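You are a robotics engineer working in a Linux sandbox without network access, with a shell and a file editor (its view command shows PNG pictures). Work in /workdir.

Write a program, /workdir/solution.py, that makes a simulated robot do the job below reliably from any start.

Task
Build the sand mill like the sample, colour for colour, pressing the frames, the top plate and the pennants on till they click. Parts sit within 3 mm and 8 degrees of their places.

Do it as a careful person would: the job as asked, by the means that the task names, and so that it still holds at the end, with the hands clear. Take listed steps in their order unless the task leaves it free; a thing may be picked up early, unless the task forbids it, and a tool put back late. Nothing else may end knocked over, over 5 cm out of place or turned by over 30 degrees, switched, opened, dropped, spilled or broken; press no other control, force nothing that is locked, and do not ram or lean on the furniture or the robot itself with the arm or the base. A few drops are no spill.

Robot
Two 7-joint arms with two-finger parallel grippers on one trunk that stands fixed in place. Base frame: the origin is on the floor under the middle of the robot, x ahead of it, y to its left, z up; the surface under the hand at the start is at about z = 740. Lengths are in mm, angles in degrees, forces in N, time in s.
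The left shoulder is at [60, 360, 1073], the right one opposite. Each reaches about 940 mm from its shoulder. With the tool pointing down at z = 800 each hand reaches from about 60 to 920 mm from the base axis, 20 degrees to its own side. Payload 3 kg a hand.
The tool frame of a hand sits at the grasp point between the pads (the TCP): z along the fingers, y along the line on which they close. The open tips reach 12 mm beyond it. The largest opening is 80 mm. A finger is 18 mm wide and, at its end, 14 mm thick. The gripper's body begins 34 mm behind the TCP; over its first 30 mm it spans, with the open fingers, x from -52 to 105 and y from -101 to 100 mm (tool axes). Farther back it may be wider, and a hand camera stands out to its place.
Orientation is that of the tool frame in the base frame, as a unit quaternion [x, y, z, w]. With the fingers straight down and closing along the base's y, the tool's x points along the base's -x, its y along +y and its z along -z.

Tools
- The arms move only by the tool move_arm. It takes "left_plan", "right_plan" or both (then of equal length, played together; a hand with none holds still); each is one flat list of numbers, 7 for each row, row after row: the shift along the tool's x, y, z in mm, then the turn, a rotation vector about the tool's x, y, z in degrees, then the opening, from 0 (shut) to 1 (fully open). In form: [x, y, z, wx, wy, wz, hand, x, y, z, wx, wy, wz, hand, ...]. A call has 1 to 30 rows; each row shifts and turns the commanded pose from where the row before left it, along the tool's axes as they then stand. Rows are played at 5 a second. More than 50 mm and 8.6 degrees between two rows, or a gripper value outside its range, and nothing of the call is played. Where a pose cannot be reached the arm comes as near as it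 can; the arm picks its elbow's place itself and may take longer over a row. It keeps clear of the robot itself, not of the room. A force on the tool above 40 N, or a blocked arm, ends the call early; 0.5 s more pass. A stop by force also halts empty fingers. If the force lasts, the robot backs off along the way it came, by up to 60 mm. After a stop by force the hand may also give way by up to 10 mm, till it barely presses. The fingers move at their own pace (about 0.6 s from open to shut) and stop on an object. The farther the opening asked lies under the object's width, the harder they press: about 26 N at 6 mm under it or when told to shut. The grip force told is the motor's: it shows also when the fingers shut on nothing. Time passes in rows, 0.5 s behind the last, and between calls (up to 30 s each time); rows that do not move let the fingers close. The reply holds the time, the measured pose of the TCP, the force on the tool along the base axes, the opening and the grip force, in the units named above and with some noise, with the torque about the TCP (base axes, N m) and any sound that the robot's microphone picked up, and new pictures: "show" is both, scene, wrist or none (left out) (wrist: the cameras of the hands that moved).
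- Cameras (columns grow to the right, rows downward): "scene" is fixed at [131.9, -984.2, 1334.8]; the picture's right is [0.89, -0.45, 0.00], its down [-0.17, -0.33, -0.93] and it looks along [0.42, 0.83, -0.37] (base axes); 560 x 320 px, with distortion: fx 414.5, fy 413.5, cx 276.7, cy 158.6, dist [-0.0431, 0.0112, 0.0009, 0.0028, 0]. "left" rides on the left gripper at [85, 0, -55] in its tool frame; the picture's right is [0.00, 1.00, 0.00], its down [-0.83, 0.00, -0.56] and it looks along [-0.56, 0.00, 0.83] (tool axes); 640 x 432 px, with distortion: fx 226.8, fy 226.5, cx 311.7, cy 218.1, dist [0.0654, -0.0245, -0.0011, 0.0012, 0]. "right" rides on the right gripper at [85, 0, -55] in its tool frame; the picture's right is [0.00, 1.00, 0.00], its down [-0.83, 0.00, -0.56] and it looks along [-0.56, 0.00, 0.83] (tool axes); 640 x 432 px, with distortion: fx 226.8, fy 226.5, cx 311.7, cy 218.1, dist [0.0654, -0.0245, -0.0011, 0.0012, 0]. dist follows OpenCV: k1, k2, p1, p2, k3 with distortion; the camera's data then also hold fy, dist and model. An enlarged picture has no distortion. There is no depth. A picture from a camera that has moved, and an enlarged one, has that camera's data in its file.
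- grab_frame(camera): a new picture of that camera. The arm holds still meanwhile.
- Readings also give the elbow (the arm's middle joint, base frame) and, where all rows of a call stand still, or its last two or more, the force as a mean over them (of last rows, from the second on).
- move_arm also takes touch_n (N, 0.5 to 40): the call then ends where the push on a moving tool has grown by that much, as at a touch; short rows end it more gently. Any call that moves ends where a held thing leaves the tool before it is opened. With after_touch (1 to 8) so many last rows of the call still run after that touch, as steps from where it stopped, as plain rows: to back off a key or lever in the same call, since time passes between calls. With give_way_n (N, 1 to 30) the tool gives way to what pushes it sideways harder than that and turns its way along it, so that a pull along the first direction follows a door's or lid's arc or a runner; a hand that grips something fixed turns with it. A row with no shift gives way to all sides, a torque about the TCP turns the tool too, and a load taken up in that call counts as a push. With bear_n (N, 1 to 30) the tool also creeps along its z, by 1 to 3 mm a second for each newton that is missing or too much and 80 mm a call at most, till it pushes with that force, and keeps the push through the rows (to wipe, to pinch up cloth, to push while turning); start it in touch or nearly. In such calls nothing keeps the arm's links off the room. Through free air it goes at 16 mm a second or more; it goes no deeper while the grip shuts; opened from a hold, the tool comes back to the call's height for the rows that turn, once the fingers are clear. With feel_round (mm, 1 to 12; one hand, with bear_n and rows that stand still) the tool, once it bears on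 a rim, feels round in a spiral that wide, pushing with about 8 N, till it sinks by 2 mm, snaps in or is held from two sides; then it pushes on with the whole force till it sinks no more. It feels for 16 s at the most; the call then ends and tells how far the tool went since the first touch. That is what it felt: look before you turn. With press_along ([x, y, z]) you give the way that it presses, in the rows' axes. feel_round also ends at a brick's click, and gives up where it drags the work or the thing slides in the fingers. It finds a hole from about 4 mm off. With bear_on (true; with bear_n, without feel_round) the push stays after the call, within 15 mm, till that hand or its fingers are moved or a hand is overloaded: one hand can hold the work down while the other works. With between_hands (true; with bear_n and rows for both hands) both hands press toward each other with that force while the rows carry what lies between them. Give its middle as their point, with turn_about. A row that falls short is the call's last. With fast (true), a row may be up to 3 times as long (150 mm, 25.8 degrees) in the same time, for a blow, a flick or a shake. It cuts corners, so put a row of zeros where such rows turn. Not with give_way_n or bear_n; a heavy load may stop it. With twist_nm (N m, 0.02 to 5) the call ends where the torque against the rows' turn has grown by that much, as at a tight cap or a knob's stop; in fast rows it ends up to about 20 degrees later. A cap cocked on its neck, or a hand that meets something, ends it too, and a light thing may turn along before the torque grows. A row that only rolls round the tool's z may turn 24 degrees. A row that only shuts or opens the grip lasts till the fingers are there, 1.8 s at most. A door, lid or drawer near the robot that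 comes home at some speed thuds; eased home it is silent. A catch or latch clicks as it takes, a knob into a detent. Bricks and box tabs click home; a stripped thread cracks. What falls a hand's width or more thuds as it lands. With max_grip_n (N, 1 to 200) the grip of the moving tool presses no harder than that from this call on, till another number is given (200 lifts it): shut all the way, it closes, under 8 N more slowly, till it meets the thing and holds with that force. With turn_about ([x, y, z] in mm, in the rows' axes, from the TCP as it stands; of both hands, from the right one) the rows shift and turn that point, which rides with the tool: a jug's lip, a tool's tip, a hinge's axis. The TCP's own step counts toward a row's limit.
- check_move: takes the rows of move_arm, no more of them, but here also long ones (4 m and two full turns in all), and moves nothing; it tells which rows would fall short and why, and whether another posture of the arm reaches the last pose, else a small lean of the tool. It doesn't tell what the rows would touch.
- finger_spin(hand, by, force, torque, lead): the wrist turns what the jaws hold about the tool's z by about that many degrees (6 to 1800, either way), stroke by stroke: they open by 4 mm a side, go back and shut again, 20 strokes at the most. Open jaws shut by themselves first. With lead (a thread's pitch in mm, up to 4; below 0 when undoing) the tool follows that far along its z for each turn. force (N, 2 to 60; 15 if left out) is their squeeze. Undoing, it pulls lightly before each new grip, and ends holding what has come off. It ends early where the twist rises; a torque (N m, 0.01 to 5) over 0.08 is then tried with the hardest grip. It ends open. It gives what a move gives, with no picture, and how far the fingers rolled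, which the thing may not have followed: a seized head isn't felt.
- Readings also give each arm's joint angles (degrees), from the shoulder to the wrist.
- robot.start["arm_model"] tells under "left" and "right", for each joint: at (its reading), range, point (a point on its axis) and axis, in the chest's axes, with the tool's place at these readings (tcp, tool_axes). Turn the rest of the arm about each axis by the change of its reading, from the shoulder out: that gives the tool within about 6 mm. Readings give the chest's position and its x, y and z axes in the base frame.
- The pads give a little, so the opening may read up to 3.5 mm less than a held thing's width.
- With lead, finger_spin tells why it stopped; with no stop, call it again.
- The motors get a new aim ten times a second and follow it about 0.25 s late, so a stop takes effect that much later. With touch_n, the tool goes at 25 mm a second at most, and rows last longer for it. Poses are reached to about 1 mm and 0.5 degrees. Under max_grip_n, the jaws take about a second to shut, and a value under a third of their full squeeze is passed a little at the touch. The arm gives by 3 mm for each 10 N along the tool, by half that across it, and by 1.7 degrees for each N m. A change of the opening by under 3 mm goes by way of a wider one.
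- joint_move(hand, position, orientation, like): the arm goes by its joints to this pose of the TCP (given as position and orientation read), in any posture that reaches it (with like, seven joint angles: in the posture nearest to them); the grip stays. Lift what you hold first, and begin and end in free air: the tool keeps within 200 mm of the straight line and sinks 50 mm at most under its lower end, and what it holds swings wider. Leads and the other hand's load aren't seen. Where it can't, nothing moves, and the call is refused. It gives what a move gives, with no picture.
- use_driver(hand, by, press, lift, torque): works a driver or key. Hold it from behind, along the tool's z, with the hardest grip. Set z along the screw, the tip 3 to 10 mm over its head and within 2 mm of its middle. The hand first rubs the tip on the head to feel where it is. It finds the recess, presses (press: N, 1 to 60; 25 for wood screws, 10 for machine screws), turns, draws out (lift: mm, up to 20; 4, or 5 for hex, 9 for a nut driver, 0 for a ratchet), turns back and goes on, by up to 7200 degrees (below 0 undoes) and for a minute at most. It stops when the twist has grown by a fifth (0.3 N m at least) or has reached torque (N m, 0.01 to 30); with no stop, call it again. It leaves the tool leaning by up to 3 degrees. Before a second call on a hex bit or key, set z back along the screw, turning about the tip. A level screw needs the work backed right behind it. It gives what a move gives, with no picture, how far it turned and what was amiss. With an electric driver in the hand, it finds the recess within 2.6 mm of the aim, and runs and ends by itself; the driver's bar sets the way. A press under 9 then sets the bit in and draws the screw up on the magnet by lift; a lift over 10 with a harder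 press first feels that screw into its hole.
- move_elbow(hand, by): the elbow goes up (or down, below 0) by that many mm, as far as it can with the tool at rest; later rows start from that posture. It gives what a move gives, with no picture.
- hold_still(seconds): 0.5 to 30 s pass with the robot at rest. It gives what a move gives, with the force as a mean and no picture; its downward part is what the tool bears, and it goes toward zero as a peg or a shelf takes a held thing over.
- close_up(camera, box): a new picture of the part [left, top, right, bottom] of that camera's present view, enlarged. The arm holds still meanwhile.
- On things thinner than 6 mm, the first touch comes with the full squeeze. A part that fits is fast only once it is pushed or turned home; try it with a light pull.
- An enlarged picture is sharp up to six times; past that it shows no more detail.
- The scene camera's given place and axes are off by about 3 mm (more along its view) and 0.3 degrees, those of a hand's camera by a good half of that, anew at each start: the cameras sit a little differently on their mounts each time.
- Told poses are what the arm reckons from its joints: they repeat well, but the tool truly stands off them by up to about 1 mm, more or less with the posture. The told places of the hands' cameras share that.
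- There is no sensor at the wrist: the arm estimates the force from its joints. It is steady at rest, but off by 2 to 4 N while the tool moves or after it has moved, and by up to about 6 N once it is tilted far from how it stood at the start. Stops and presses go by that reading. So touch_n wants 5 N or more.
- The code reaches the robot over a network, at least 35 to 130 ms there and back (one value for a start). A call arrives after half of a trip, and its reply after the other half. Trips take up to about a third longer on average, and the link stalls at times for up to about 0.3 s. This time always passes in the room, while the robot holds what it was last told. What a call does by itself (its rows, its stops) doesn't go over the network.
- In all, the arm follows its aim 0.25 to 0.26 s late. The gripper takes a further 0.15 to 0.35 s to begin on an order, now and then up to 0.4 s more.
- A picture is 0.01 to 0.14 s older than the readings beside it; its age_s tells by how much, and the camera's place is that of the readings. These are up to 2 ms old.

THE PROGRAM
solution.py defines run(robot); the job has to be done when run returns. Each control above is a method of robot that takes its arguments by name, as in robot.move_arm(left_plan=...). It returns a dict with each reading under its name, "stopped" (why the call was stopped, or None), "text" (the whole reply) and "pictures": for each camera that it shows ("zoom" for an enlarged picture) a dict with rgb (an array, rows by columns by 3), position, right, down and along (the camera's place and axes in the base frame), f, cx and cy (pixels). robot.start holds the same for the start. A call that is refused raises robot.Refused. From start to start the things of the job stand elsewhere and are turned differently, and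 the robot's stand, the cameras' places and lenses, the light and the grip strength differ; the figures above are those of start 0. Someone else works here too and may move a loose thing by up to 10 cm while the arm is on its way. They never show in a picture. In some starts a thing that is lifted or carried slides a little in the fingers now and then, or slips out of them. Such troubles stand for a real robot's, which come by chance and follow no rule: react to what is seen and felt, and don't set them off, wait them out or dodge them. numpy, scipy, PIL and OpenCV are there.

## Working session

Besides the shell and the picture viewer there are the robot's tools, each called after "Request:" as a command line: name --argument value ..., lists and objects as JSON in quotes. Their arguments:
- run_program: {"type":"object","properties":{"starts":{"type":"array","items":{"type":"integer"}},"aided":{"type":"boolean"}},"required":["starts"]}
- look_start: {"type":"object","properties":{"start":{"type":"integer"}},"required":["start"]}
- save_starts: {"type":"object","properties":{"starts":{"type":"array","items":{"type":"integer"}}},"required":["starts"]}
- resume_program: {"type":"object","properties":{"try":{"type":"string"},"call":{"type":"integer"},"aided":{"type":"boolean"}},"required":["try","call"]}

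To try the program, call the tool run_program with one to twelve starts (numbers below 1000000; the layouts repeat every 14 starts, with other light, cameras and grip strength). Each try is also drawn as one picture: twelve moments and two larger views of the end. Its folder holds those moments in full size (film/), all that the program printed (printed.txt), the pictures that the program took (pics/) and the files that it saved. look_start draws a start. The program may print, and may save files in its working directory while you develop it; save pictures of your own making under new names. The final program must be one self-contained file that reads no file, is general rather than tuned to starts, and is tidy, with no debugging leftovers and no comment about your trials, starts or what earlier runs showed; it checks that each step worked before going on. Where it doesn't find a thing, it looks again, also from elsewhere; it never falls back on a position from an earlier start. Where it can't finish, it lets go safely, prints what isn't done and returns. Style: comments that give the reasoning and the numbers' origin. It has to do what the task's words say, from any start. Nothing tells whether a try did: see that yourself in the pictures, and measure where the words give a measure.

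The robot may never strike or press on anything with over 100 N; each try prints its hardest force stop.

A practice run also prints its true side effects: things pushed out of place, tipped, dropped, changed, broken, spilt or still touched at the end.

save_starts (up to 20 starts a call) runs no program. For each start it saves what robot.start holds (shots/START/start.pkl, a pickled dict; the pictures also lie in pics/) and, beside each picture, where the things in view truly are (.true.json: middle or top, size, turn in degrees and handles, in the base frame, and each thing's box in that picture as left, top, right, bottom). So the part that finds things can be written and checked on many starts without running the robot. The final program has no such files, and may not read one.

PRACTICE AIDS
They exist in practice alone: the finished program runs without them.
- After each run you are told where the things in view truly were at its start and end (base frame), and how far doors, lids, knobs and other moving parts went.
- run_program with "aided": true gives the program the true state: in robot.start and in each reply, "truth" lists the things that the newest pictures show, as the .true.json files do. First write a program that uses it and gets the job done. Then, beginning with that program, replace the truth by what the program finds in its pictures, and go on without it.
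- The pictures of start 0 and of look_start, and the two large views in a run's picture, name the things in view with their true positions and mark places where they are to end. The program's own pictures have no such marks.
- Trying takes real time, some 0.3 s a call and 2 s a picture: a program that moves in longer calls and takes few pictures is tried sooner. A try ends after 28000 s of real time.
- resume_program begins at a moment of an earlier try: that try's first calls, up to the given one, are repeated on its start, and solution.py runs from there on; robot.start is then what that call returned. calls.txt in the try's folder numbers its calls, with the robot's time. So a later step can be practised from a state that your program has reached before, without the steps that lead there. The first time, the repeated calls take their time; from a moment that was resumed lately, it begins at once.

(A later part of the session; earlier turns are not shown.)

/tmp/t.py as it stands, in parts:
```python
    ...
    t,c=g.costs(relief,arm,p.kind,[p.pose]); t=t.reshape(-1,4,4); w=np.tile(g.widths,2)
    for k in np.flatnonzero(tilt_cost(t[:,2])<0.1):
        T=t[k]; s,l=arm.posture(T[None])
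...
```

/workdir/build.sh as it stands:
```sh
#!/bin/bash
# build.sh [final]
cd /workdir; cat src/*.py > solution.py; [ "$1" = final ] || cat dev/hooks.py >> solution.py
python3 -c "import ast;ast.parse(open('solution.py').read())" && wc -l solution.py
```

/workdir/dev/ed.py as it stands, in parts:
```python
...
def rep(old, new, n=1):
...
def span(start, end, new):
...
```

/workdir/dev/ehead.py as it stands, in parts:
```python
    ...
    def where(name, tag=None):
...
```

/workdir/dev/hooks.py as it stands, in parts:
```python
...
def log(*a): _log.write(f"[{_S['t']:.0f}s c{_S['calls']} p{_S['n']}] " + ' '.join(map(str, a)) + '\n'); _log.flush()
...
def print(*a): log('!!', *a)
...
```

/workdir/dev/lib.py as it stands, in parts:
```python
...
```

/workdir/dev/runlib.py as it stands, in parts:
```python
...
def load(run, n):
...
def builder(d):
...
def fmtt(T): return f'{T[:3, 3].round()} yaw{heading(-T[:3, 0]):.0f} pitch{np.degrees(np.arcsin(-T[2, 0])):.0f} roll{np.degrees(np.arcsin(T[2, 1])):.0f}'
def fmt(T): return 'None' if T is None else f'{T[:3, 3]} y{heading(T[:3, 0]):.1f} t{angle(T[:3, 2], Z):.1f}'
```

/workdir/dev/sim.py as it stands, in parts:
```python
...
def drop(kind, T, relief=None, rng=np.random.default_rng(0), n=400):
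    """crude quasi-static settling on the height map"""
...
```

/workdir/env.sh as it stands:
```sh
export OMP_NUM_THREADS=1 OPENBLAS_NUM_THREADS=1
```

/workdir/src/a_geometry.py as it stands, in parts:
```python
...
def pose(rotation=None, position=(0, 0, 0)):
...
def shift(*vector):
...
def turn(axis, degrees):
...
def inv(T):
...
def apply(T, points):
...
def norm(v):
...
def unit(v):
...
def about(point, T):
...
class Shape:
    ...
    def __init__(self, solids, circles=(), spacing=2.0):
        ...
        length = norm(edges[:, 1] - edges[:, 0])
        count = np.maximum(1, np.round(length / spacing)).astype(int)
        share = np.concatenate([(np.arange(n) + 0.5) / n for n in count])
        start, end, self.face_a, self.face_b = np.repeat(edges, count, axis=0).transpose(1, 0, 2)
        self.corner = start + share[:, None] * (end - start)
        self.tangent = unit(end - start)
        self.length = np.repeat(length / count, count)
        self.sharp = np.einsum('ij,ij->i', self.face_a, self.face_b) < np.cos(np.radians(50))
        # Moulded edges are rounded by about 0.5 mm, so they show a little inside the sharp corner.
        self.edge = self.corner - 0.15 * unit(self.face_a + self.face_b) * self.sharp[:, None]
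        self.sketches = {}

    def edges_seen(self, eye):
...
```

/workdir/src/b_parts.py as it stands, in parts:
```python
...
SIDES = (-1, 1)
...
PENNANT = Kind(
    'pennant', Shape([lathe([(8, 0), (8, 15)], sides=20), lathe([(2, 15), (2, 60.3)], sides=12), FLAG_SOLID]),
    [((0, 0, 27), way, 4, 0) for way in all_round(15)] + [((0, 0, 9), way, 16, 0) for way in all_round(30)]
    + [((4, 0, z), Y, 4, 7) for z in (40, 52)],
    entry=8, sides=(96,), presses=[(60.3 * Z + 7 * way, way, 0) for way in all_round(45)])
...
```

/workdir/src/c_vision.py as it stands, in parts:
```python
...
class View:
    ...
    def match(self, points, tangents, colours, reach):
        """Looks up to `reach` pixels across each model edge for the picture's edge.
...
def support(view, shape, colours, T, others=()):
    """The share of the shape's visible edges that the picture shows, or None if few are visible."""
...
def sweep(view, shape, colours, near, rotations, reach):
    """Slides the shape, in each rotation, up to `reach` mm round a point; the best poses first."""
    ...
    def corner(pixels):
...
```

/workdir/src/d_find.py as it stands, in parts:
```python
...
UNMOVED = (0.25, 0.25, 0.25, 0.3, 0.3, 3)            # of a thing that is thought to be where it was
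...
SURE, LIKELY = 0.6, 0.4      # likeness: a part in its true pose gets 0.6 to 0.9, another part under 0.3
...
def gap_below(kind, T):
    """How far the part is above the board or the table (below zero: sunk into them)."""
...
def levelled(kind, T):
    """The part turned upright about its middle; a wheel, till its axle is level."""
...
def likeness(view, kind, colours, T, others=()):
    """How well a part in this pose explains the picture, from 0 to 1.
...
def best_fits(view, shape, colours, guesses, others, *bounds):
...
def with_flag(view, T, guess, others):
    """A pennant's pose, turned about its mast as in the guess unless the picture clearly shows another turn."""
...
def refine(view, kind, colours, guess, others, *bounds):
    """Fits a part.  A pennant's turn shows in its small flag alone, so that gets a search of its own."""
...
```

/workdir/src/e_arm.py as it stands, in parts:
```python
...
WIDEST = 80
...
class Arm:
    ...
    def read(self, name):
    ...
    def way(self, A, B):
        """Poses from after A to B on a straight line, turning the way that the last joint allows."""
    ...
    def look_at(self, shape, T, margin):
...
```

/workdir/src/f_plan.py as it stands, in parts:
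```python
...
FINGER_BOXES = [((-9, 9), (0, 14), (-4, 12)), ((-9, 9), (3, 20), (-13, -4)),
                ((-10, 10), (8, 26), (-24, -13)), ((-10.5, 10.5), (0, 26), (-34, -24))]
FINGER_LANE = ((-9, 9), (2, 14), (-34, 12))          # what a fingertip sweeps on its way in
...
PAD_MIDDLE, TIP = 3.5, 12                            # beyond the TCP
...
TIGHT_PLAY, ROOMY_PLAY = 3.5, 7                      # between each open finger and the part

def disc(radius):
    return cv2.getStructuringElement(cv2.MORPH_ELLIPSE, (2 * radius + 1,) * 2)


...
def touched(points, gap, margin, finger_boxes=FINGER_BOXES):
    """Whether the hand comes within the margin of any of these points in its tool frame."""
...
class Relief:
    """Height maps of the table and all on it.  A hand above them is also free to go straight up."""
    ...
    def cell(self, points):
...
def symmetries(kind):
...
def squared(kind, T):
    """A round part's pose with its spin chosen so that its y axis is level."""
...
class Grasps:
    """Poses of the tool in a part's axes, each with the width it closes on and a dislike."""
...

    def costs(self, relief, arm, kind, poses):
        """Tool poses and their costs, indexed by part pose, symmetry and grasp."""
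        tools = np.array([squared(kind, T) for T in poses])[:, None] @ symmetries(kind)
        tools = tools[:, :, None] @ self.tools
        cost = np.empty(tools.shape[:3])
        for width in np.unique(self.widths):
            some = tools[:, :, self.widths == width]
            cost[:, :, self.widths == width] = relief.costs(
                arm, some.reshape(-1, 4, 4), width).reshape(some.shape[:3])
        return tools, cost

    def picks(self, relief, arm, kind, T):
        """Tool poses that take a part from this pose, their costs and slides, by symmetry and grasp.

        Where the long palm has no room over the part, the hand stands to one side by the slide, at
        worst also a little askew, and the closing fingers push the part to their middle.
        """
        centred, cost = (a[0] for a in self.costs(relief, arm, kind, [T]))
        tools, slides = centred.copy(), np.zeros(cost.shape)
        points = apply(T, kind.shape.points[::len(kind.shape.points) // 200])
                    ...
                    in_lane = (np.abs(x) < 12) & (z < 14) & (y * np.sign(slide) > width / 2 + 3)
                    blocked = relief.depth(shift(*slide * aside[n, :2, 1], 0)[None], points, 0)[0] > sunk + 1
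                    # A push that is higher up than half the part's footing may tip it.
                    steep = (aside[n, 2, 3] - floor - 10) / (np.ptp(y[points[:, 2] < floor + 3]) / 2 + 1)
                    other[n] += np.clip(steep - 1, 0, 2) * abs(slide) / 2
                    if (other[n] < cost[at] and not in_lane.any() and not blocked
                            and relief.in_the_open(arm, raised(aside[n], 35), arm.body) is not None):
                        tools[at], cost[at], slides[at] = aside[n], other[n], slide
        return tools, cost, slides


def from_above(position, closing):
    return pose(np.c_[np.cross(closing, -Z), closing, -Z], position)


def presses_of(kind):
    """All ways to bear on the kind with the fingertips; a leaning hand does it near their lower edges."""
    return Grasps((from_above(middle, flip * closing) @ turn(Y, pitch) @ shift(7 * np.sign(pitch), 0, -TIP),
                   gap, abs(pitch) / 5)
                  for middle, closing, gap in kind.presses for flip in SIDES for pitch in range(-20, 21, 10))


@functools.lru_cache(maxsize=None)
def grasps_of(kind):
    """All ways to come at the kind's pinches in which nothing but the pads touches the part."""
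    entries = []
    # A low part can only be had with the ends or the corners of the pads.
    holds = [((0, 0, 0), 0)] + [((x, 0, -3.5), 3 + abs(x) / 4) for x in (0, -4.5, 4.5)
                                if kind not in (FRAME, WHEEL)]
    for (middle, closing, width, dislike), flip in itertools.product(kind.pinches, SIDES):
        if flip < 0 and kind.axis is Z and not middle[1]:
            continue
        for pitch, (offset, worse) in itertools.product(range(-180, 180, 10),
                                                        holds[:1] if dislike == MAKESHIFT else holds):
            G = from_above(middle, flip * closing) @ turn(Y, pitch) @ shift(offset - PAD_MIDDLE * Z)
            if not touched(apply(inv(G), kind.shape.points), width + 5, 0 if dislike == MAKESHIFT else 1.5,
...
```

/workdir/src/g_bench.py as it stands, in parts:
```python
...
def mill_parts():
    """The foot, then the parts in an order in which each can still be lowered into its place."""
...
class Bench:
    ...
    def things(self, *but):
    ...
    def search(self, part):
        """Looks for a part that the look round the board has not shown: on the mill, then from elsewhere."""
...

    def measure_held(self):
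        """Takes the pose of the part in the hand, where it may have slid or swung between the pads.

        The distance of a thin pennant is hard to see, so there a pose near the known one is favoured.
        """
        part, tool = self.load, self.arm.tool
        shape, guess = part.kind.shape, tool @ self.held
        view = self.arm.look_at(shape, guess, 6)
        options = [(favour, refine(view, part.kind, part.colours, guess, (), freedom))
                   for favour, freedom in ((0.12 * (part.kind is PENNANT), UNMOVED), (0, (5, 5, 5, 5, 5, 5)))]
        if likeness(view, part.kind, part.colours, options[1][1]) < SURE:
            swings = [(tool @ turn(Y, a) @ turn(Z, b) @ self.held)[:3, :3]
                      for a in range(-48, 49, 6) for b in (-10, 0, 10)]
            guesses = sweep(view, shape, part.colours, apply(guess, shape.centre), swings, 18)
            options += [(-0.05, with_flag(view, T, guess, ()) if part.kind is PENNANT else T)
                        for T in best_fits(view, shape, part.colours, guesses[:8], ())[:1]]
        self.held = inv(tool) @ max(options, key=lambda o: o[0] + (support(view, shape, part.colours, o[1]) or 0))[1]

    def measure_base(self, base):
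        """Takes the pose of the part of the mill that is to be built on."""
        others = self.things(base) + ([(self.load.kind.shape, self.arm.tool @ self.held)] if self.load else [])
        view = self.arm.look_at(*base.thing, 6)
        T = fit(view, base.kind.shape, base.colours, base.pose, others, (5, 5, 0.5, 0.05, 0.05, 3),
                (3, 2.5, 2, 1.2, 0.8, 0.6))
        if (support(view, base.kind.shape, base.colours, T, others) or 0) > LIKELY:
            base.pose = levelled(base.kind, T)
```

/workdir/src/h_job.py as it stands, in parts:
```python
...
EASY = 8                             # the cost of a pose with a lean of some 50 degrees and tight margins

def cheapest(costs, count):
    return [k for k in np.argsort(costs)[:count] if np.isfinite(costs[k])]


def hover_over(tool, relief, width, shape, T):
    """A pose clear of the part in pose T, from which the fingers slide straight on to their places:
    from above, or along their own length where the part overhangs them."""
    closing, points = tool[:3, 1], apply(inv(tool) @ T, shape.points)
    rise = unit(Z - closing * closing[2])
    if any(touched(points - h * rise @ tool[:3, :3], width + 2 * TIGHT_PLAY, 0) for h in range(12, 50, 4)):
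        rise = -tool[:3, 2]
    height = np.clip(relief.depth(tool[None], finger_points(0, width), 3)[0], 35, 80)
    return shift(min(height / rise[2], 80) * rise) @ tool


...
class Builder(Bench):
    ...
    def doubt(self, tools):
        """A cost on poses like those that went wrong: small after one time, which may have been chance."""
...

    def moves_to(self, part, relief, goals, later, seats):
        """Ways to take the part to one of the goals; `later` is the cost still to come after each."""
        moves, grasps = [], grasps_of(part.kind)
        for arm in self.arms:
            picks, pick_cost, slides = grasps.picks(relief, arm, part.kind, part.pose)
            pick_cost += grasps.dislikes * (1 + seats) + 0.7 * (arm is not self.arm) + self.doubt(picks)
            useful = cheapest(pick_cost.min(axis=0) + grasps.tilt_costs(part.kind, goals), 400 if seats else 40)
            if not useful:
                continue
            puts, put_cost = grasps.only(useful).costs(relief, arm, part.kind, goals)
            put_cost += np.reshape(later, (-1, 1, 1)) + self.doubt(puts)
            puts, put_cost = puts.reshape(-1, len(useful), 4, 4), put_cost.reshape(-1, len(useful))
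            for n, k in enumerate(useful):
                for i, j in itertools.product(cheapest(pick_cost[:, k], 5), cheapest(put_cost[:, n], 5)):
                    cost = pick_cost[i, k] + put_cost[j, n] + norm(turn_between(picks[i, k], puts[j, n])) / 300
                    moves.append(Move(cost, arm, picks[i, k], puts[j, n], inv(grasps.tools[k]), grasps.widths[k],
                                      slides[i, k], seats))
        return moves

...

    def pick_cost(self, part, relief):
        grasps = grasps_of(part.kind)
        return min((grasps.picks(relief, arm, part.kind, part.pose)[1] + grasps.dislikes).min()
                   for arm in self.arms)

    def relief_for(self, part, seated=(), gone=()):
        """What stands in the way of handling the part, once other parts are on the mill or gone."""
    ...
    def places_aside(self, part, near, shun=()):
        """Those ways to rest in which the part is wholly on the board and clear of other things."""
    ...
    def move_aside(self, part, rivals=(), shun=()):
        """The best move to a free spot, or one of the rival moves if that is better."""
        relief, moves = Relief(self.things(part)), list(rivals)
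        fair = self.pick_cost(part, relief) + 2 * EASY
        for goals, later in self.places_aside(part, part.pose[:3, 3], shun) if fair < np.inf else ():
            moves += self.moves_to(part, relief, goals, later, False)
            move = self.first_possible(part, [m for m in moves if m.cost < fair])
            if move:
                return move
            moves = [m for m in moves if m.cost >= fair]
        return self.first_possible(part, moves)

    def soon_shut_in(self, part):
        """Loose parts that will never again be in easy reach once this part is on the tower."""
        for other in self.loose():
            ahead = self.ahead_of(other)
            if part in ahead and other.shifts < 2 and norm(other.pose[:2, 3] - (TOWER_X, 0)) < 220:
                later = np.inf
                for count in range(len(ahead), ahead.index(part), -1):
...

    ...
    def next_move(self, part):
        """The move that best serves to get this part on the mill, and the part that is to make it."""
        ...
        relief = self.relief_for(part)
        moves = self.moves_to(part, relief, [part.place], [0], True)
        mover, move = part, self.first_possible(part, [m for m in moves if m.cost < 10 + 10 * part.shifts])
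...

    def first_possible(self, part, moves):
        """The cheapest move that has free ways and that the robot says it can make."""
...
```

```bash
cd /workdir && . ./env.sh && sed -i 's/tilt_cost(t\[:,2\])<0.1/tilt_cost(t[:,2])<tilt_cost(t[:,2]).min()+0.05/' /tmp/t.py && python3 /tmp/t.py | grep -v ^right
```

```text
red frame [[ 0.   0.   1.  -4.5]
 [ 0.9  0.4 -0.1 68.1]
 [-0.4  0.9 -0.  35.6]
 [ 0.   0.   0.   1. ]]
left 70 [ 6. 69. 39.] yaw177 pitch0 roll26 post [inf] wrist [4836.7] [4836.7] fing [32.7] body [4959.5]
left 70 [ 6. 69. 39.] yaw-3 pitch-0 roll-26 post [inf] wrist [4836.7] [4836.7] fing [31.9] body [4946.1]
left 70 [20. 68. 39.] yaw177 pitch0 roll26 post [inf] wrist [4836.8] [4836.8] fing [31.9] body [4957.2]
left 70 [20. 68. 39.] yaw-3 pitch-0 roll-26 post [inf] wrist [4836.8] [4836.8] fing [32.7] body [4946.2]
left 70 [30. 68. 39.] yaw177 pitch0 roll26 post [inf] wrist [4836.8] [4836.8] fing [22.5] body [4957.3]
left 70 [30. 68. 39.] yaw-3 pitch-0 roll-26 post [inf] wrist [4836.8] [4836.8] fing [29.7] body [4946.2]
left 70 [38. 67. 39.] yaw177 pitch0 roll26 post [inf] wrist [4836.8] [4836.8] fing [-4.9] body [4955.6]
left 70 [38. 67. 39.] yaw-3 pitch-0 roll-26 post [inf] wrist [4836.8] [4836.8] fing [-4.9] body [4946.2]
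left 70 [ 6. 75. 51.] yaw177 pitch0 roll26 post [inf] wrist [4824.1] [4824.1] fing [14.6] body [4960.1]
left 70 [ 6. 75. 51.] yaw-3 pitch-0 roll-26 post [inf] wrist [4824.1] [4824.1] fing [14.8] body [4949.7]
left 70 [20. 74. 51.] yaw177 pitch0 roll26 post [inf] wrist [4824.1] [4824.1] fing [14.8] body [4954.9]
left 70 [20. 74. 51.] yaw-3 pitch-0 roll-26 post [inf] wrist [4824.1] [4824.1] fing [14.6] body [4949.8]
left 70 [30. 74. 51.] yaw177 pitch0 roll26 post [inf] wrist [4824.2] [4824.2] fing [10.8] body [4954.9]
left 70 [30. 74. 51.] yaw-3 pitch-0 roll-26 post [inf] wrist [4824.2] [4824.2] fing [14.1] body [4945.7]
left 70 [39. 73. 51.] yaw177 pitch0 roll26 post [inf] wrist [4824.2] [4824.2] fing [-17.6] body [4954.9]
left 70 [39. 73. 51.] yaw-3 pitch-0 roll-26 post [inf] wrist [4824.2] [4824.2] fing [-17.6] body [4945.8]
left 12 [27. 94. 26.] yaw177 pitch0 roll26 post [inf] wrist [4849.3] [4849.3] fing [-5.] body [4988.]
left 12 [27. 94. 26.] yaw-3 pitch-0 roll-26 post [inf] wrist [4849.3] [4849.3] fing [-5.] body [4987.1]
left 12 [41. 93. 26.] yaw177 pitch0 roll26 post [inf] wrist [4849.4] [4849.4] fing [-4.9] body [4988.]
left 12 [41. 93. 26.] yaw-3 pitch-0 roll-26 post [inf] wrist [4849.4] [4849.4] fing [-4.9] body [4987.2]
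left 12 [ 27. 101.  40.] yaw177 pitch0 roll26 post [inf] wrist [4835.8] [4835.8] fing [-18.5] body [4974.5]
left 12 [ 27. 101.  40.] yaw-3 pitch-0 roll-26 post [inf] wrist [4835.8] [4835.8] fing [-18.5] body [4973.6]
left 12 [ 41. 100.  40.] yaw177 pitch0 roll26 post [inf] wrist [4835.9] [4835.9] fing [-18.5] body [4974.5]
left 12 [ 41. 100.  40.] yaw-3 pitch-0 roll-26 post [inf] wrist [4835.9] [4835.9] fing [-18.5] body [4973.6]
left 70 [ 6. 69. 39.] yaw-3 pitch-0 roll-26 post [inf] wrist [4836.7] [4836.7] fing [31.9] body [4946.1]
left 70 [ 6. 69. 39.] yaw177 pitch0 roll26 post [inf] wrist [4836.7] [4836.7] fing [32.7] body [4959.5]
left 70 [20. 68. 39.] yaw-3 pitch-0 roll-26 post [inf] wrist [4836.8] [4836.8] fing [32.7] body [4946.2]
left 70 [20. 68. 39.] yaw177 pitch0 roll26 post [inf] wrist [4836.8] [4836.8] fing [31.9] body [4957.2]
left 70 [30. 68. 39.] yaw-3 pitch-0 roll-26 post [inf] wrist [4836.8] [4836.8] fing [29.7] body [4946.2]
left 70 [30. 68. 39.] yaw177 pitch0 roll26 post [inf] wrist [4836.8] [4836.8] fing [22.5] body [4957.3]
left 70 [38. 67. 39.] yaw-3 pitch-0 roll-26 post [inf] wrist [4836.8] [4836.8] fing [-4.9] body [4946.2]
left 70 [38. 67. 39.] yaw177 pitch0 roll26 post [inf] wrist [4836.8] [4836.8] fing [-4.9] body [4955.6]
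left 12 [25. 48. 65.] yaw-3 pitch-0 roll-26 post [inf] wrist [4810.7] [4810.7] fing [13.2] body [4859.3]
left 12 [25. 48. 65.] yaw177 pitch0 roll26 post [inf] wrist [4810.7] [4810.7] fing [13.9] body [4889.8]
left 12 [39. 48. 65.] yaw-3 pitch-0 roll-26 post [inf] wrist [4810.7] [4810.7] fing [-43.6] body [4857.]
left 12 [39. 48. 65.] yaw177 pitch0 roll26 post [inf] wrist [4810.7] [4810.7] fing [-43.6] body [4889.8]
left 12 [24. 42. 51.] yaw-3 pitch-0 roll-26 post [inf] wrist [4824.2] [4824.2] fing [30.2] body [4861.2]
left 12 [24. 42. 51.] yaw177 pitch0 roll26 post [inf] wrist [4824.2] [4824.2] fing [30.2] body [4894.]
left 12 [38. 41. 51.] yaw-3 pitch-0 roll-26 post [inf] wrist [-36.1] [30.] fing [-16.2] body [4858.9]
left 12 [38. 41. 51.] yaw177 pitch0 roll26 post [inf] wrist [-36.1] [30.] fing [-16.5] body [4889.6]
```

```bash
cd /workdir && . ./env.sh && python3 - <<'E'
exec(open('dev/ed.py').read())
rep("""        return tools, cost, slides


def from_above""", '''        return tools, cost, slides

    def skewed_picks(self, relief, arm, kind, T):
        """Like picks, for a part that has fallen into a corner: the hand stands as the room allows, far
        from square to the part, and the closing fingers turn the part to suit."""
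        centred = (squared(kind, T) @ symmetries(kind))[:, None] @ self.tools
        tools, cost, slides = centred.copy(), np.full(centred.shape[:2], np.inf), np.zeros(centred.shape[:2])
        points = kind.shape.points[::len(kind.shape.points) // 300]
        for roll, yaw in sorted(itertools.product(range(-45, 46, 15), repeat=2), key=norm)[1:]:
            if np.sum(cost < 40) > 20:
                break
            skewed = centred @ about(PAD_MIDDLE * Z, turn(X, roll) @ turn(Z, yaw))
            rough = self.at(relief, arm, skewed) + self.dislikes
            for at in zip(*np.unravel_index(cheapest(rough.ravel(), 12), rough.shape)):
                tool, width, near = skewed[at], self.widths[at[1]], apply(inv(skewed[at]) @ T, points)
                slide = next((s for s in range(0, int((WIDEST - width) / 2), 2) if not touched(
                    near, min(WIDEST, width + 2 * (s + TIGHT_PLAY)), 1.5, [*FINGER_BOXES, FINGER_LANE])), None)
                if slide is not None:
                    turned = apply(tool @ inv(self.tools[at[1]]), points)
                    jammed = np.mean(relief.maps[0][relief.cell(turned)] > turned[:, 2] + 4)
                    other = relief.costs(arm, tool[None], width, slide)[0] + np.hypot(roll, yaw) / 3 + 200 * jammed
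                    if other < cost[at]:
                        tools[at], cost[at], slides[at] = tool, other, slide
        return tools, cost, slides


def from_above''')
span('''    def costs(self, relief, arm, kind, poses):''', '''    def picks(self''', '''    def at(self, relief, arm, tools):
        """The costs of these tool poses, whose last index is that of the grasp."""
        cost = np.empty(tools.shape[:-2])
        for width in np.unique(self.widths):
            some = tools[..., self.widths == width, :, :]
            cost[..., self.widths == width] = relief.costs(arm, some.reshape(-1, 4, 4), width).reshape(some.shape[:-2])
        return cost

    def costs(self, relief, arm, kind, poses):
        """Tool poses and their costs, indexed by part pose, symmetry and grasp."""
        tools = (np.array([squared(kind, T) for T in poses])[:, None] @ symmetries(kind))[:, :, None] @ self.tools
        return tools, self.at(relief, arm, tools)

''')
rep('''def cheapest(costs, count):
    return [k for k in np.argsort(costs)[:count] if np.isfinite(costs[k])]


''','')
rep('''def disc(radius):''','''def cheapest(costs, count):
    return [k for k in np.argsort(costs)[:count] if np.isfinite(costs[k])]


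def disc(radius):''')
rep("for at in zip(*np.unravel_index(cheapest(rough.ravel(), 12), rough.shape)):","for at in (np.unravel_index(k, rough.shape) for k in cheapest(rough.ravel(), 12)):")
span('''    def moves_to(self''','''            useful = cheapest(pick_cost.min''','''    def picks_of(self, part, relief, way=Grasps.picks):
        return [way(grasps_of(part.kind), relief, arm, part.kind, part.pose) for arm in self.arms]

    def pick_cost(self, part, relief):
        return least_cost(part.kind, self.picks_of(part, relief))

    def moves_to(self, part, all_picks, relief, goals, later, seats):
        """Ways to take the part to one of the goals; `later` is the cost still to come after each."""
        moves, grasps = [], grasps_of(part.kind)
        for arm, (picks, pick_cost, slides) in zip(self.arms, all_picks):
            pick_cost = pick_cost + grasps.dislikes * (1 + seats) + 0.7 * (arm is not self.arm) + self.doubt(picks)
''')
rep('''    def pick_cost(self, part, relief):
        grasps = grasps_of(part.kind)
        return min((grasps.picks(relief, arm, part.kind, part.pose)[1] + grasps.dislikes).min()
                   for arm in self.arms)

''','')
rep('''def hover_over(''','''def least_cost(kind, all_picks):
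    return min((cost + grasps_of(kind).dislikes).min() for _, cost, _ in all_picks)


def hover_over(''')
span('''        fair = self.pick_cost(part, relief) + 2 * EASY''','''    def soon_shut_in''','''        for way in (Grasps.picks, Grasps.skewed_picks):
            picks = self.picks_of(part, relief, way)
            fair = least_cost(part.kind, picks) + 2 * EASY
            for goals, later in self.places_aside(part, part.pose[:3, 3], shun) if fair < np.inf else ():
                moves += self.moves_to(part, picks, relief, goals, later, False)
                move = self.first_possible(part, [m for m in moves if m.cost < fair])
                if move:
                    return move
                moves = [m for m in moves if m.cost >= fair]
            move, moves = self.first_possible(part, moves), []
            if move:
                return move
        return None

''')
rep("self.moves_to(part, relief, [part.place], [0], True)","self.moves_to(part, self.picks_of(part, relief), relief, [part.place], [0], True)")
E
./build.sh; cat > /tmp/t.py <<'E'
exec(open('/workdir/dev/runlib.py').read())
import time
np.set_printoptions(precision=1, suppress=True)
v,d=load('031_start53',63); b=builder(d); p=b.parts[4]
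for a in b.arms: a.aim=a.tool
b.use=lambda a: setattr(b,'arm',a)
t=time.time()
q,m=b.next_move(p); print(q,m.cost,m.arm.side,fmtt(m.pick),fmtt(m.put),m.width,m.slide,time.time()-t, fmt(m.put@m.held))
E
python3 /tmp/t.py; cat dev/sim.py
```

```text
2380 solution.py
red frame 30.626203578735527 right [39. 46. 65.] yaw173 pitch9 roll-4 [-36. -96.  42.] yaw90 pitch10 roll0 12 4.0 10.94394588470459 [ -7. -51.  24.] y180.0 t90.0
"""kinematic stand-in for the robot, to try the planner offline"""
exec(open('/workdir/dev/runlib.py').read())
COM = {FRAME:(0,0,24), WHEEL:(0,0,0), PLATE:(0,0,5), PAN:(0,0,5), PAIL:(0,0,12), HOPPER:(0,0,24), SIEVE:(0,0,6), PENNANT:(1,0,17)}
def drop(kind, T, relief=None, rng=np.random.default_rng(0), n=400):
    """crude quasi-static settling on the height map"""
    P = kind.shape.points[::3] - COM[kind]; c = apply(T, COM[kind]); R = T[:3,:3]
    def h(R, c):
        Q = P @ R.T + c * (1,1,0); f = floor_z(Q)
        if relief is not None: f = np.maximum(f, relief.fill[relief.cell(Q)])
        return (f - Q[:,2]).max()
    z = h(R, c)
    for k in range(n):
        s = rng.choice([.004,.02,.06]); R2 = rotation_by(rng.normal(0, s, 3) * (1,1,.2)) @ R; c2 = c + rng.normal(0, 25*s, 3); z2 = h(R2, c2)
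        if z2 + .08 * norm((c2-c)[:2]) < z: R, c, z = R2, c2, z2
    return pose(R, np.r_[c[:2], z] - R @ COM[kind])
class Sim(Builder):
    verbose = True
    def __init__(s, d):
        super().__init__(FakeRobot()); s.rows = 0; s.moves = []
        for p, T, dn in zip((s.foot, *s.parts), d['poses'], d['done']): p.pose, p.done = T, dn
        for a in s.arms:
            a.work = d['work']; a.play = functools.partial(s.play, a); a.wait = lambda t: None; s.play(a, [a.rest])
        s.arm = s.arms[0]
    def play(s, a, poses, **o):
        T = a.aim = poses[-1]; B = a.work @ T; s.rows += len(poses) + 3
        a.reading[a.side+'_position'] = B[:3,3]; a.reading[a.side+'_orientation'] = Rotation.from_matrix(B[:3,:3]).as_quat()
        a.reading[a.side+'_finger_gap'] = max(a.opening, s.w - .5) if s.load and a is s.arm else a.opening
    def measure(s, part):
        if s.fresh: part.pose = drop(part.kind, part.pose)
        s.fresh = True
    def measure_held(s): pass
    def measure_base(s, b): pass
    def look_round(s, *a): pass
    def check(s, part): part.pose = part.place
    def search(s, part): raise Trouble('not found')
    def lower(s, kind, target): s.arm.go(target); s.arm.clicks += kind.clicks; return True
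    def carry_out(s, part, m):
        s.w = m.width; s.fresh = False; s.moves.append((part, m))
        if s.verbose and (s.verbose > 1 or not m.seats or m.cost > 8): print(f'  {time.process_time():.0f}s', part, 'seat' if m.seats else 'ASIDE', m.arm.side, 'c%.1f w%.0f s%.0f' % (m.cost, m.width, m.slide), fmtt(m.pick), '->', fmtt(m.put))
        super().carry_out(part, m)
def layout(run):
    import re
    run = sorted(glob.glob(f'/workdir/runs/{run}'))[0]
    n = int(re.search(r'p(\d+)\] MOVE', open(run + '/log.txt').read())[1])
    return pickle.load(open(f'{run}/v{n+1:03d}.pkl', 'rb'))
def truth_layout(s):
    import json
    T = {}
    for f in glob.glob(f'/workdir/shots/{s}/pics/*.true.json'):
        d = json.load(open(f)); d = d if isinstance(d, list) else d['things']
        for t in d: T[(t['name'], tuple(t['centre']))] = t
    S = [t for t in T.values() if t['name'] == 'sample mill'][0]
    W = shift(*S['centre'][:2], 752) @ turn(Z, S['yaw']) @ shift(-190, -78, 0); poses = [pose()]; ts = list(T.values())
    for p in mill_parts()[1:]:
        t = [t for t in ts if t['name'].startswith(p.colours[-1]) and t['name'].endswith(p.kind.name)][0]; ts.remove(t)
        c = apply(inv(W), t['centre']); R = turn(Z, t['yaw'] - S['yaw'])
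        if p.kind is not WHEEL and t['tilt'] > 3:
            R = turn(X, -t['tilt'] * np.sign(c[1])) @ R if t['tilt'] < 45 else R @ turn(X, t['tilt'])
        P = shift(c) @ R @ shift(-p.kind.shape.centre); poses.append(raised(P, -gap_below(p.kind, P)))
    return dict(poses=poses, done=[True] + [False] * 13, work=W)
```

```bash
cd /workdir && . ./env.sh && cat > dev/mc.py <<'E'
exec(open('/workdir/dev/sim.py').read())
import time
np.set_printoptions(precision=0, suppress=True)
seed,N=int(sys.argv[1]),int(sys.argv[2]); rng=np.random.default_rng(seed)
ds=[load(r,40)[1] for r in ('031_start53','031_start55','031_start43','031_start46')]
res=[]
for it in range(N):
    w=rng.integers(4); d=dict(ds[w]); k=rng.integers(13); parts=mill_parts()
    d['poses']=[p.design if i<=k else None for i,p in enumerate(parts)]; d['done']=[i<=k for i in range(14)]; d['load']=None
    b=builder(d); p=b.parts[k]; b.use=lambda a: setattr(b,'arm',a)
    for a in b.arms: a.reading[a.side+'_position']=(a.work@a.rest)[:3,3]; a.aim=a.tool
    relief=Relief(b.things()); relief.fill=cv2.morphologyEx(relief.tops,cv2.MORPH_CLOSE,disc(2))
    while True:
        xy=rng.normal((-20,20),(90,70))
        if not (-150<xy[1]<165 and -280<xy[0]<300): continue
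        T=drop(p.kind,pose(Rotation.random(random_state=rng).as_matrix(),(*xy,100)),relief,rng,900)
        if gap_below(p.kind,T)<6: break
    p.pose=T; t=time.time()
    c=b.pick_cost(p,relief); c2=np.nan
    ok=True
    if c>25:
        c2=least_cost(p.kind,b.picks_of(p,relief,Grasps.skewed_picks))
        try: m=b.next_move(p)[1]
        except Trouble: ok=False
        print(it,'w',w,p,'centre',apply(T,p.kind.shape.centre),'z',(T[:3,2]*10),'x',T[:3,0]*10,'pick %.0f skew %.0f'%(c,c2),'OK %.0f'%m.cost if ok else 'NONE','%.0fs'%(time.time()-t),flush=True)
    res.append((ok,w,k,T))
print(np.mean([r[0] for r in res])); pickle.dump(res,open(f'/tmp/mc{seed}.pkl','wb'))
E
(timeout 560 python3 dev/mc.py 1 90 > /tmp/m1 & timeout 560 python3 dev/mc.py 2 90 > /tmp/m2; wait); cat /tmp/m1 /tmp/m2 | sed -E 's/ +/ /g; s/\. / /g; s/\.\]/]/g'
```

```text
0 w 1 green frame centre [40 45 39] z [-10 -3 0] x [ 2 -8 5] pick inf skew 20 OK 35 6s
2 w 1 green sieve centre [-80 73 9] z [ 0 -0 10] x [-9 5 0] pick 44 skew 40 OK 53 6s
4 w 1 orange wheel centre [33 37 30] z [8 5 3] x [-2 7 -7] pick inf skew inf NONE 8s
10 w 2 red pennant centre [52 73 5] z [ 3 9 -0] x [ 9 -3 -4] pick inf skew inf NONE 4s
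11 w 1 white top plate centre [-155 82 9] z [ 1 -3 -10] x [-8 -5 0] pick inf skew 7 OK 30 5s
14 w 1 green frame centre [-10 64 24] z [ -1 -10 0] x [-10 1 0] pick inf skew inf NONE 4s
15 w 1 purple pail centre [-5 65 14] z [-10 1 1] x [ -1 -10 3] pick inf skew 22 OK 34 6s
24 w 0 red pennant centre [-16 -62 8] z [ 8 -6 -1] x [-5 -8 3] pick inf skew inf NONE 3s
30 w 0 red pennant centre [-31 116 4] z [10 0 -1] x [-0 10 -3] pick inf skew inf NONE 4s
33 w 2 yellow hopper centre [-50 76 17] z [-6 -6 5] x [ 8 -6 2] pick inf skew 25 OK 37 8s
34 w 3 green sieve centre [22 49 18] z [1 4 9] x [-4 9 -4] pick inf skew inf NONE 7s
40 w 0 white top plate centre [80 63 16] z [-6 2 -8] x [ 3 9 -0] pick inf skew 59 OK 81 7s
51 w 0 red pennant centre [51 64 9] z [-6 -8 -1] x [-7 5 5] pick inf skew inf NONE 3s
52 w 2 red frame centre [48 49 44] z [ 5 -8 2] x [-3 0 10] pick 31 skew 14 OK 59 7s
54 w 1 red pennant centre [-85 132 4] z [ 1 -10 2] x [9 2 4] pick inf skew inf NONE 3s
57 w 2 red pennant centre [ 47 162 3] z [5 8 1] x [-7 4 6] pick inf skew inf NONE 3s
60 w 2 red pennant centre [-181 -29 5] z [-6 8 -1] x [ 8 6 -2] pick inf skew 15 OK 48 7s
62 w 0 red pennant centre [29 71 5] z [ 2 -10 -0] x [-9 -1 -4] pick inf skew inf NONE 3s
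64 w 1 red frame centre [-15 120 22] z [-10 -1 -1] x [-1 10 -2] pick inf skew 40 OK 53 5s
65 w 0 pink wheel centre [35 62 18] z [-0 -3 9] x [10 -1 -0] pick inf skew inf NONE 10s
67 w 0 yellow wheel centre [169 138 12] z [2 3 9] x [-9 -3 3] pick inf skew inf NONE 9s
68 w 0 yellow hopper centre [ 29 151 5] z [4 7 6] x [ 9 -1 -4] pick inf skew inf NONE 12s
70 w 1 purple pail centre [-25 95 15] z [10 1 1] x [-1 4 9] pick 29 skew 20 OK 49 12s
71 w 1 green frame centre [ 3 100 24] z [ 6 8 -0] x [ 8 -6 -0] pick inf skew 53 NONE 10s
77 w 2 green frame centre [45 65 30] z [ 1 10 -1] x [-10 1 -1] pick 62 skew 17 OK 77 6s
82 w 1 green sieve centre [ 3 101 9] z [-0 0 10] x [-8 -6 0] pick inf skew inf NONE 7s
88 w 2 purple pail centre [94 52 15] z [ 3 10 1] x [-3 -0 10] pick inf skew 12 OK 28 15s
0.8333333333333334
3 w 3 yellow hopper centre [-35 44 18] z [7 5 5] x [ 7 -6 -4] pick inf skew 60 NONE 13s
5 w 1 red frame centre [-24 66 38] z [-7 7 -0] x [ 6 6 -5] pick inf skew 14 OK 31 8s
11 w 1 white pan centre [-14 153 2] z [ 0 -2 -10] x [ 6 -8 2] pick inf skew inf NONE 4s
15 w 2 blue frame centre [139 14 45] z [ 9 -3 2] x [-3 -2 9] pick inf skew 22 OK 38 5s
17 w 2 orange wheel centre [ 49 128 24] z [ 5 -8 -2] x [ 0 -2 10] pick inf skew inf NONE 7s
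22 w 1 pink wheel centre [ 55 144 9] z [ 0 -4 -9] x [-9 -4 2] pick inf skew inf NONE 6s
24 w 3 blue frame centre [-11 131 20] z [-9 -4 -1] x [ 3 -9 2] pick inf skew 12 OK 22 4s
28 w 2 red pennant centre [-137 43 9] z [10 3 -1] x [-1 8 6] pick 26 skew 14 OK 49 6s
29 w 1 red frame centre [-57 69 40] z [10 1 -0] x [-0 3 10] pick inf skew 11 OK 36 8s
31 w 1 green sieve centre [-140 157 -3] z [-0 -0 10] x [ 1 10 0] pick inf skew inf NONE 6s
32 w 1 yellow hopper centre [-48 73 20] z [ 0 -0 -10] x [-10 -1 -0] pick inf skew inf NONE 8s
33 w 0 yellow hopper centre [91 45 17] z [6 6 5] x [ 8 -4 -5] pick inf skew inf NONE 7s
34 w 0 red pennant centre [ 26 -53 5] z [10 1 -1] x [-1 10 -1] pick inf skew 76 OK 105 6s
35 w 2 green sieve centre [34 64 9] z [ 0 0 10] x [ 7 7 -0] pick inf skew inf NONE 7s
36 w 3 red pennant centre [ 244 -137 -5] z [9 4 1] x [ 4 -7 -6] pick inf skew 24 OK 57 7s
37 w 1 red pennant centre [-123 34 12] z [-5 -9 -1] x [ 2 -2 9] pick inf skew 26 OK 95 5s
39 w 1 yellow wheel centre [ 10 152 6] z [-2 4 -9] x [-9 -4 -0] pick inf skew inf NONE 6s
43 w 0 red pennant centre [99 40 12] z [ -2 -10 -1] x [ 0 -1 10] pick inf skew inf NONE 5s
46 w 1 yellow hopper centre [-34 62 17] z [-8 4 5] x [-6 1 -8] pick inf skew inf NONE 7s
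54 w 2 red pennant centre [-121 -8 5] z [-5 -8 -1] x [ 9 -5 -1] pick inf skew 16 OK 84 8s
57 w 0 red pennant centre [-154 81 6] z [ 2 10 -1] x [10 -1 1] pick 32 skew 16 OK 66 7s
60 w 0 yellow hopper centre [-4 77 20] z [ -0 -0 -10] x [ 6 -8 -0] pick inf skew inf NONE 9s
61 w 2 green frame centre [ 44 106 24] z [ 1 10 -0] x [10 -1 0] pick 44 skew 15 OK 75 9s
63 w 3 green sieve centre [-67 57 13] z [ 0 -2 -10] x [-8 -5 1] pick inf skew 47 OK 77 17s
66 w 3 green sieve centre [10 55 11] z [ 0 -1 -10] x [-1 10 -1] pick inf skew inf NONE 6s
69 w 3 green sieve centre [24 54 11] z [-0 1 10] x [ 1 10 -1] pick inf skew inf NONE 7s
70 w 2 yellow wheel centre [32 60 17] z [ -0 -0 -10] x [ 2 10 -0] pick inf skew 13 OK 19 10s
71 w 1 red pennant centre [ 18 147 0] z [-10 -2 -1] x [-1 -1 10] pick inf skew inf NONE 3s
74 w 0 red pennant centre [-35 91 5] z [-5 -9 -1] x [ 9 -4 -2] pick inf skew inf NONE 3s
79 w 2 green sieve centre [-10 93 9] z [-0 0 10] x [ 3 10 -0] pick inf skew inf NONE 8s
80 w 3 white pan centre [-100 158 13] z [-8 5 0] x [-5 -8 -0] pick inf skew 23 OK 45 13s
81 w 2 orange wheel centre [ -6 140 11] z [-7 -7 3] x [-7 6 -3] pick inf skew inf NONE 8s
85 w 2 yellow hopper centre [-24 51 17] z [-6 6 5] x [ 0 -7 7] pick inf skew inf NONE 7s
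88 w 2 white top plate centre [ 9 94 9] z [ 0 0 10] x [ 1 -10 0] pick inf skew inf NONE 3s
0.7777777777777778
```

```bash
cd /workdir && . ./env.sh && cat > dev/bias.py <<'E'
import re,glob,sys,collections,numpy as np
np.set_printoptions(precision=2,suppress=True)
R=collections.defaultdict(list); M=collections.defaultdict(list); Zs=collections.defaultdict(list)
for pat in sys.argv[1:]:
  for f in sorted(glob.glob(f'/workdir/runs/{pat}*/log.txt')):
    h=b=None
    for l in open(f):
        m=re.search(r'MOVE \w+ ([\w ]+?) (seat|ASIDE).*-> .*yaw(-?\d+)',l)
        if m: kind=m[1]; yaw=np.radians(float(m[3])); miss=0
        e=re.search(r'err\[([^\]]*)\]',l)
        if e and 'held d' in l: h=np.array(e[1].split(),float)
        if e and ' base ' in l: b=np.array(e[1].split(),float)
        if 'lower' in l and 'off' in l:
            if miss==0 and h is not None and b is not None:
                d=b-h; x=-np.array([np.cos(yaw),np.sin(yaw)]); R[kind].append((d[:2]@x,np.cross(x,d[:2]),d[2]))
            if 'True' in l: M[kind].append(miss); Zs[kind].append(float(re.search(r'off \[([^\]]*)\]',l)[1].split()[2]))
            miss+=1
for k in M:
    r=np.array(R[k] or [(0,0,0)]); print(k,len(r),'mean',r.mean(0),'sd',r.std(0),'misses',sorted(collections.Counter(M[k]).items()),'z',np.percentile(Zs[k],[0,10,50,90,100]))
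E
python3 dev/bias.py 027 029 030 031 2>/dev/null
```

```text
pan 24 mean [-0.51  0.14 -0.44] sd [0.98 0.49 0.47] misses [(0, 20), (2, 3), (3, 1)] z [0.6  0.73 1.1  1.64 4.5 ]
pail 24 mean [-1.37 -0.07 -0.74] sd [1.06 0.41 0.5 ] misses [(0, 18), (1, 1), (2, 5)] z [0.9  1.13 1.3  1.77 4.1 ]
frame 70 mean [ 0.04 -0.21 -0.1 ] sd [0.61 0.73 0.4 ] misses [(0, 69), (1, 1)] z [1.4 2.2 2.7 3.1 3.3]
wheel 71 mean [-0.45  0.03 -0.02] sd [0.53 0.44 0.36] misses [(0, 71)] z [-0.4 -0.1  0.1  0.4  1. ]
top plate 23 mean [-0.1   0.03 -0.29] sd [0.54 0.57 0.35] misses [(0, 23)] z [2.2 2.3 2.9 3.2 3.2]
hopper 23 mean [-0.24 -0.02  0.09] sd [0.44 0.48 0.36] misses [(0, 23)] z [-1.6  -1.38 -0.8  -0.4  -0.3 ]
sieve 23 mean [-0.22  0.08  0.51] sd [0.51 0.51 0.36] misses [(0, 23)] z [-0.9  -0.5   0.2   1.54  2.5 ]
pennant 45 mean [-1.12 -0.18  0.03] sd [0.86 0.46 0.63] misses [(0, 40), (1, 1), (2, 4)] z [3.  3.3 3.9 4.2 4.3]
```

```bash
cd /workdir && . ./env.sh && sed -i 's/R\[kind\].append((d\[:2\]@x,np.cross(x,d\[:2\]),d\[2\]))/R[kind].append((h[:2]@x,h[2],b[:2]@x,b[2]))/' dev/bias.py && python3 dev/bias.py 023 026 027 029 030 031 2>/dev/null | cut -d m -f1-3 | cut -c1-90; cat dev/refit3.py | head -50
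```

```text
pan 37 mean [ 0.35 -0.96 -0.19 -1.38] sd [0.42 0.47 0.92 0.41] misses [(0, 32), (1, 1), (2
pail 37 mean [ 1.02 -0.43 -0.42 -1.2 ] sd [0.39 0.41 1.02 0.38] misses [(0, 24), (1, 8), (
frame 106 mean [-0.02 -0.88  0.07 -1.02] sd [0.58 0.55 0.7  0.47] 
wheel 107 mean [ 0.55 -0.81  0.07 -0.89] sd [0.4  0.47 0.47 0.37] misses [(0, 106), (1, 1)
top plate 35 mean [ 0.11 -0.94 -0.01 -1.19] sd [0.55 0.48 0.52 0.39] misses [(0, 35)] z [1
hopper 35 mean [ 0.57 -0.73  0.39 -0.69] sd [0.44 0.51 0.38 0.43] misses [(0, 35)] z [-1.6
sieve 35 mean [ 0.39 -0.78  0.13 -0.29] sd [0.43 0.45 0.48 0.37] misses [(0, 35)] z [-0.9 
pennant 67 mean [ 1.54 -0.69  0.42 -0.68] sd [0.85 0.6  0.55 0.43] misses [(0, 60), (1, 3)
exec(open('/workdir/dev/runlib.py').read())
def refit(make, p0, cols, views, free, its=8, sig=1.0):
    """views: list of [view, T, freedom, others]; Gauss-Newton on shape params + poses"""
    p = np.array(p0, float); n = len(p)
    for it in range(its):
        sh = make(p); ds = []
        for k in range(n):
            q = p.copy(); q[k] += 1e-4; s2 = make(q)
            ds.append((s2.edge - sh.edge) / 1e-4 if len(s2.edge) == len(sh.edge) else 0 * sh.edge)
        ds = np.array(ds); H = np.diag(1 / np.square(free)); g = H @ (np.array(p0) - p); rs = []
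        for V in views:
            v, T, fr, o = V
            T = V[1] = fit(v, sh, cols, T, o, fr, (1.2, .8, .6))
            i, w = v.edges(sh, T, o); P = apply(T, sh.edge[i]); c = apply(T, sh.centre); sc = v.scale(c); reach = max(1.0 if it < 3 else .6, 2.5 / sc)
            ac, off, st = v.match(P, sh.tangent[i] @ T[:3, :3].T, cols, reach * sc); off = off / sc
            mv = v.project(P + .01 * np.eye(3)[:, None]) - v.project(P); bs = np.einsum('kij,ij->ik', mv, ac) / .01 / sc
            A = np.c_[bs, np.cross(P - c, bs)]; B = np.einsum('kij,ij->ik', ds[:, i] @ T[:3, :3].T, bs)
            W = 4 * w * st / (1 + (2 * off / reach) ** 2) ** 2; rs.append(np.sqrt(np.average(off ** 2, weights=W)))
            AA = np.linalg.inv(A.T @ (A * W[:, None]) + np.diag(1 / np.square(np.r_[fr[:3], np.radians(fr[3:])]))); BA = B.T @ (A * W[:, None])
            H += B.T @ (B * W[:, None]) - BA @ AA @ BA.T; g += B.T @ (W * off) - BA @ AA @ (A.T @ (W * off))
        p += np.linalg.solve(H, g); print(it, p, np.mean(rs).round(3))
    return p, make(p)
```

```bash
cd /workdir && . ./env.sh && python3 - <<'E'
exec(open('dev/ed.py').read())
rep("""        # Moulded edges are rounded by about 0.5 mm, so they show a little inside the sharp corner.
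        self.edge = self.corner - 0.15 * unit(self.face_a + self.face_b) * self.sharp[:, None]
""","""        # Moulded edges are rounded by about 0.5 mm, so they show a little inside the sharp corner.
        # The outlines of round bodies show about as far outside their facets.
        self.edge = self.corner + unit(self.face_a + self.face_b) * np.where(self.sharp, -0.15, 0.13)[:, None]
""")
span('''    def measure_held(self):''', None, '''    def measure_held(self):
        """Takes the pose of the part in the hand, and says whether it could be made out.

        It may have swung between the pads or slid down as far as they are long.  The distance of a
        thin pennant is hard to see, so there a pose near the known one is favoured.
        """
        kind, colours, tool = self.load.kind, self.load.colours, self.arm.tool
        guess = tool @ self.held

        def rated(T, favour=0.0):
            return favour + (support(view, kind.shape, colours, T) or 0), T

        view = self.arm.look_at(kind.shape, guess, 6)
        options = [rated(refine(view, kind, colours, guess, (), (5, 5, 5, 5, 5, 5))),
                   rated(refine(view, kind, colours, guess, (), UNMOVED), 0.12 * (kind is PENNANT))]
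        if likeness(view, kind, colours, options[0][1]) < SURE:
            swings = [(tool @ turn(Y, a) @ turn(Z, b) @ self.held)[:3, :3]
                      for a in range(-48, 49, 6) for b in (-10, 0, 10)]
            for slid in (0, 12, 24):
                guesses = sweep(view, kind.shape, colours, apply(guess, kind.shape.centre) - slid * Z, swings, 18)
                options += [rated(with_flag(view, T, guess, ()) if kind is PENNANT else T, -0.05)
                            for T in best_fits(view, kind.shape, colours, guesses[:6], ())[:1]]
        score, T = max(options, key=first)
        self.held = inv(tool) @ T
        return score > LIKELY

    def measure_base(self, base):
        """Takes the pose of the part of the mill that is to be built on.

        From elsewhere it may have looked 3 mm off, so the fit begins at several places.
        """
        shape, colours, known = base.looks
        others = self.things(base) + [(self.load.kind.shape, self.arm.tool @ self.held)]
        view = self.arm.look_at(shape, known, 6)
        guesses = [known] + [shift(2.5 * side * axis) @ known for axis in (X, Y) for side in SIDES]
        T = best_fits(view, shape, colours, guesses, others, (5, 5, 0.5, 0.05, 0.05, 3), (3, 2.5, 2, 1.2, 0.8, 0.6))[0]
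        if (support(view, shape, colours, T, others) or 0) > LIKELY:
            base.pose = levelled(base.kind, T)
''')
E
./build.sh; cat > dev/heldev.py <<'E'
exec(open('/workdir/dev/runlib.py').read())
import re
np.set_printoptions(precision=2,suppress=True)
R=collections.defaultdict(list); S=collections.defaultdict(list)
for pat in sys.argv[1:]:
  for run in sorted(glob.glob(f'/workdir/runs/{pat}*')):
    for l in open(run+'/log.txt'):
        m=re.match(r'\[\d+s c\d+ p(\d+)\]\s+(held d|base)',l)
        if not m: continue
        n=int(m[1]); v,d=load(run,n); b=builder(d)
        class A: tool=d['tool']; look_at=staticmethod(lambda *a: v)
        b.arm=A
        if m[2]=='base': p=b.load.base; b.measure_base(p); T=p.pose; o=b.things(p)+[(b.load.kind.shape,d['tool']@b.held)]
        else: p=b.load; b.measure_held(); T=d['tool']@b.held; o=()
        c=apply(T,p.kind.shape.centre); W=inv(d['work'])
        e=[c-apply(W,t['centre']) for t in d['truth'] if t['name'].startswith(p.colours[-1]) and t['name'].endswith(p.kind.name)]
        if not e: continue
        e=min(e,key=norm); x=unit(d['tool'][:2,0]); key=m[2]+' '+b.load.kind.name; s=support(v,p.kind.shape,p.colours,T,o) or 0
        if norm(e)>3.5 or s<.6: print(run[-11:],n,key,e,'%.2f'%s)
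        else: R[key].append((e[:2]@x,e[2])); S[key].append(s)
for k in sorted(R): print(k,len(R[k]),np.mean(R[k],0),np.std(R[k],0),'support %.2f %.2f'%(min(S[k]),np.mean(S[k])))
E
(python3 dev/heldev.py 031 > /tmp/o1 & python3 dev/heldev.py 030 > /tmp/o2; wait); cat /tmp/o1; grep -v "^base" /tmp/o2
```

```text
2393 solution.py
031_start51 92 base top plate [-0.43  1.01 -1.14] 0.00
base frame 23 [-0.02 -1.07] [0.76 0.62] support 0.60 0.81
base hopper 7 [ 0.46 -0.42] [0.36 0.28] support 0.84 0.90
base pail 14 [-1.38 -1.56] [0.82 0.39] support 0.70 0.80
base pan 14 [-0.83 -1.75] [0.69 0.39] support 0.78 0.82
base pennant 18 [ 0.59 -0.57] [0.5  0.58] support 0.89 0.94
base sieve 7 [ 0.36 -0.34] [0.49 0.22] support 0.88 0.91
base top plate 6 [-0.08 -1.27] [0.35 0.46] support 0.76 0.80
base wheel 22 [ 0.09 -0.87] [0.55 0.59] support 0.76 0.85
held d frame 57 [ 0.15 -1.13] [0.62 0.7 ] support 0.74 0.85
held d hopper 14 [ 0.48 -0.8 ] [0.51 0.45] support 0.92 0.95
held d pail 22 [ 0.94 -0.6 ] [0.43 0.46] support 0.69 0.82
held d pan 22 [-0.25 -1.34] [0.55 0.57] support 0.82 0.90
held d pennant 42 [ 1.16 -0.82] [0.75 0.69] support 0.72 0.87
held d sieve 14 [ 0.33 -0.9 ] [0.53 0.35] support 0.86 0.91
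held d top plate 14 [-0.12 -1.12] [0.64 0.52] support 0.88 0.94
held d wheel 58 [ 0.48 -0.83] [0.44 0.58] support 0.75 0.89
030_start31 47 held d pennant [ 3.   -0.8   2.22] 0.72
030_start41 116 held d pennant [ 3.97 -1.4  -0.26] 0.87
held d frame 46 [ 0.01 -0.83] [0.6  0.37] support 0.76 0.85
held d hopper 12 [ 0.25 -0.78] [0.47 0.33] support 0.92 0.95
held d pail 14 [ 0.85 -0.37] [0.41 0.4 ] support 0.69 0.81
held d pan 12 [-0.11 -1.1 ] [0.78 0.42] support 0.84 0.91
held d pennant 38 [ 1.27 -0.42] [0.9  0.92] support 0.65 0.86
held d sieve 13 [ 0.19 -0.84] [0.41 0.4 ] support 0.90 0.93
held d top plate 12 [-0.12 -0.92] [0.62 0.32] support 0.90 0.93
held d wheel 48 [ 0.61 -0.79] [0.51 0.34] support 0.79 0.91
```

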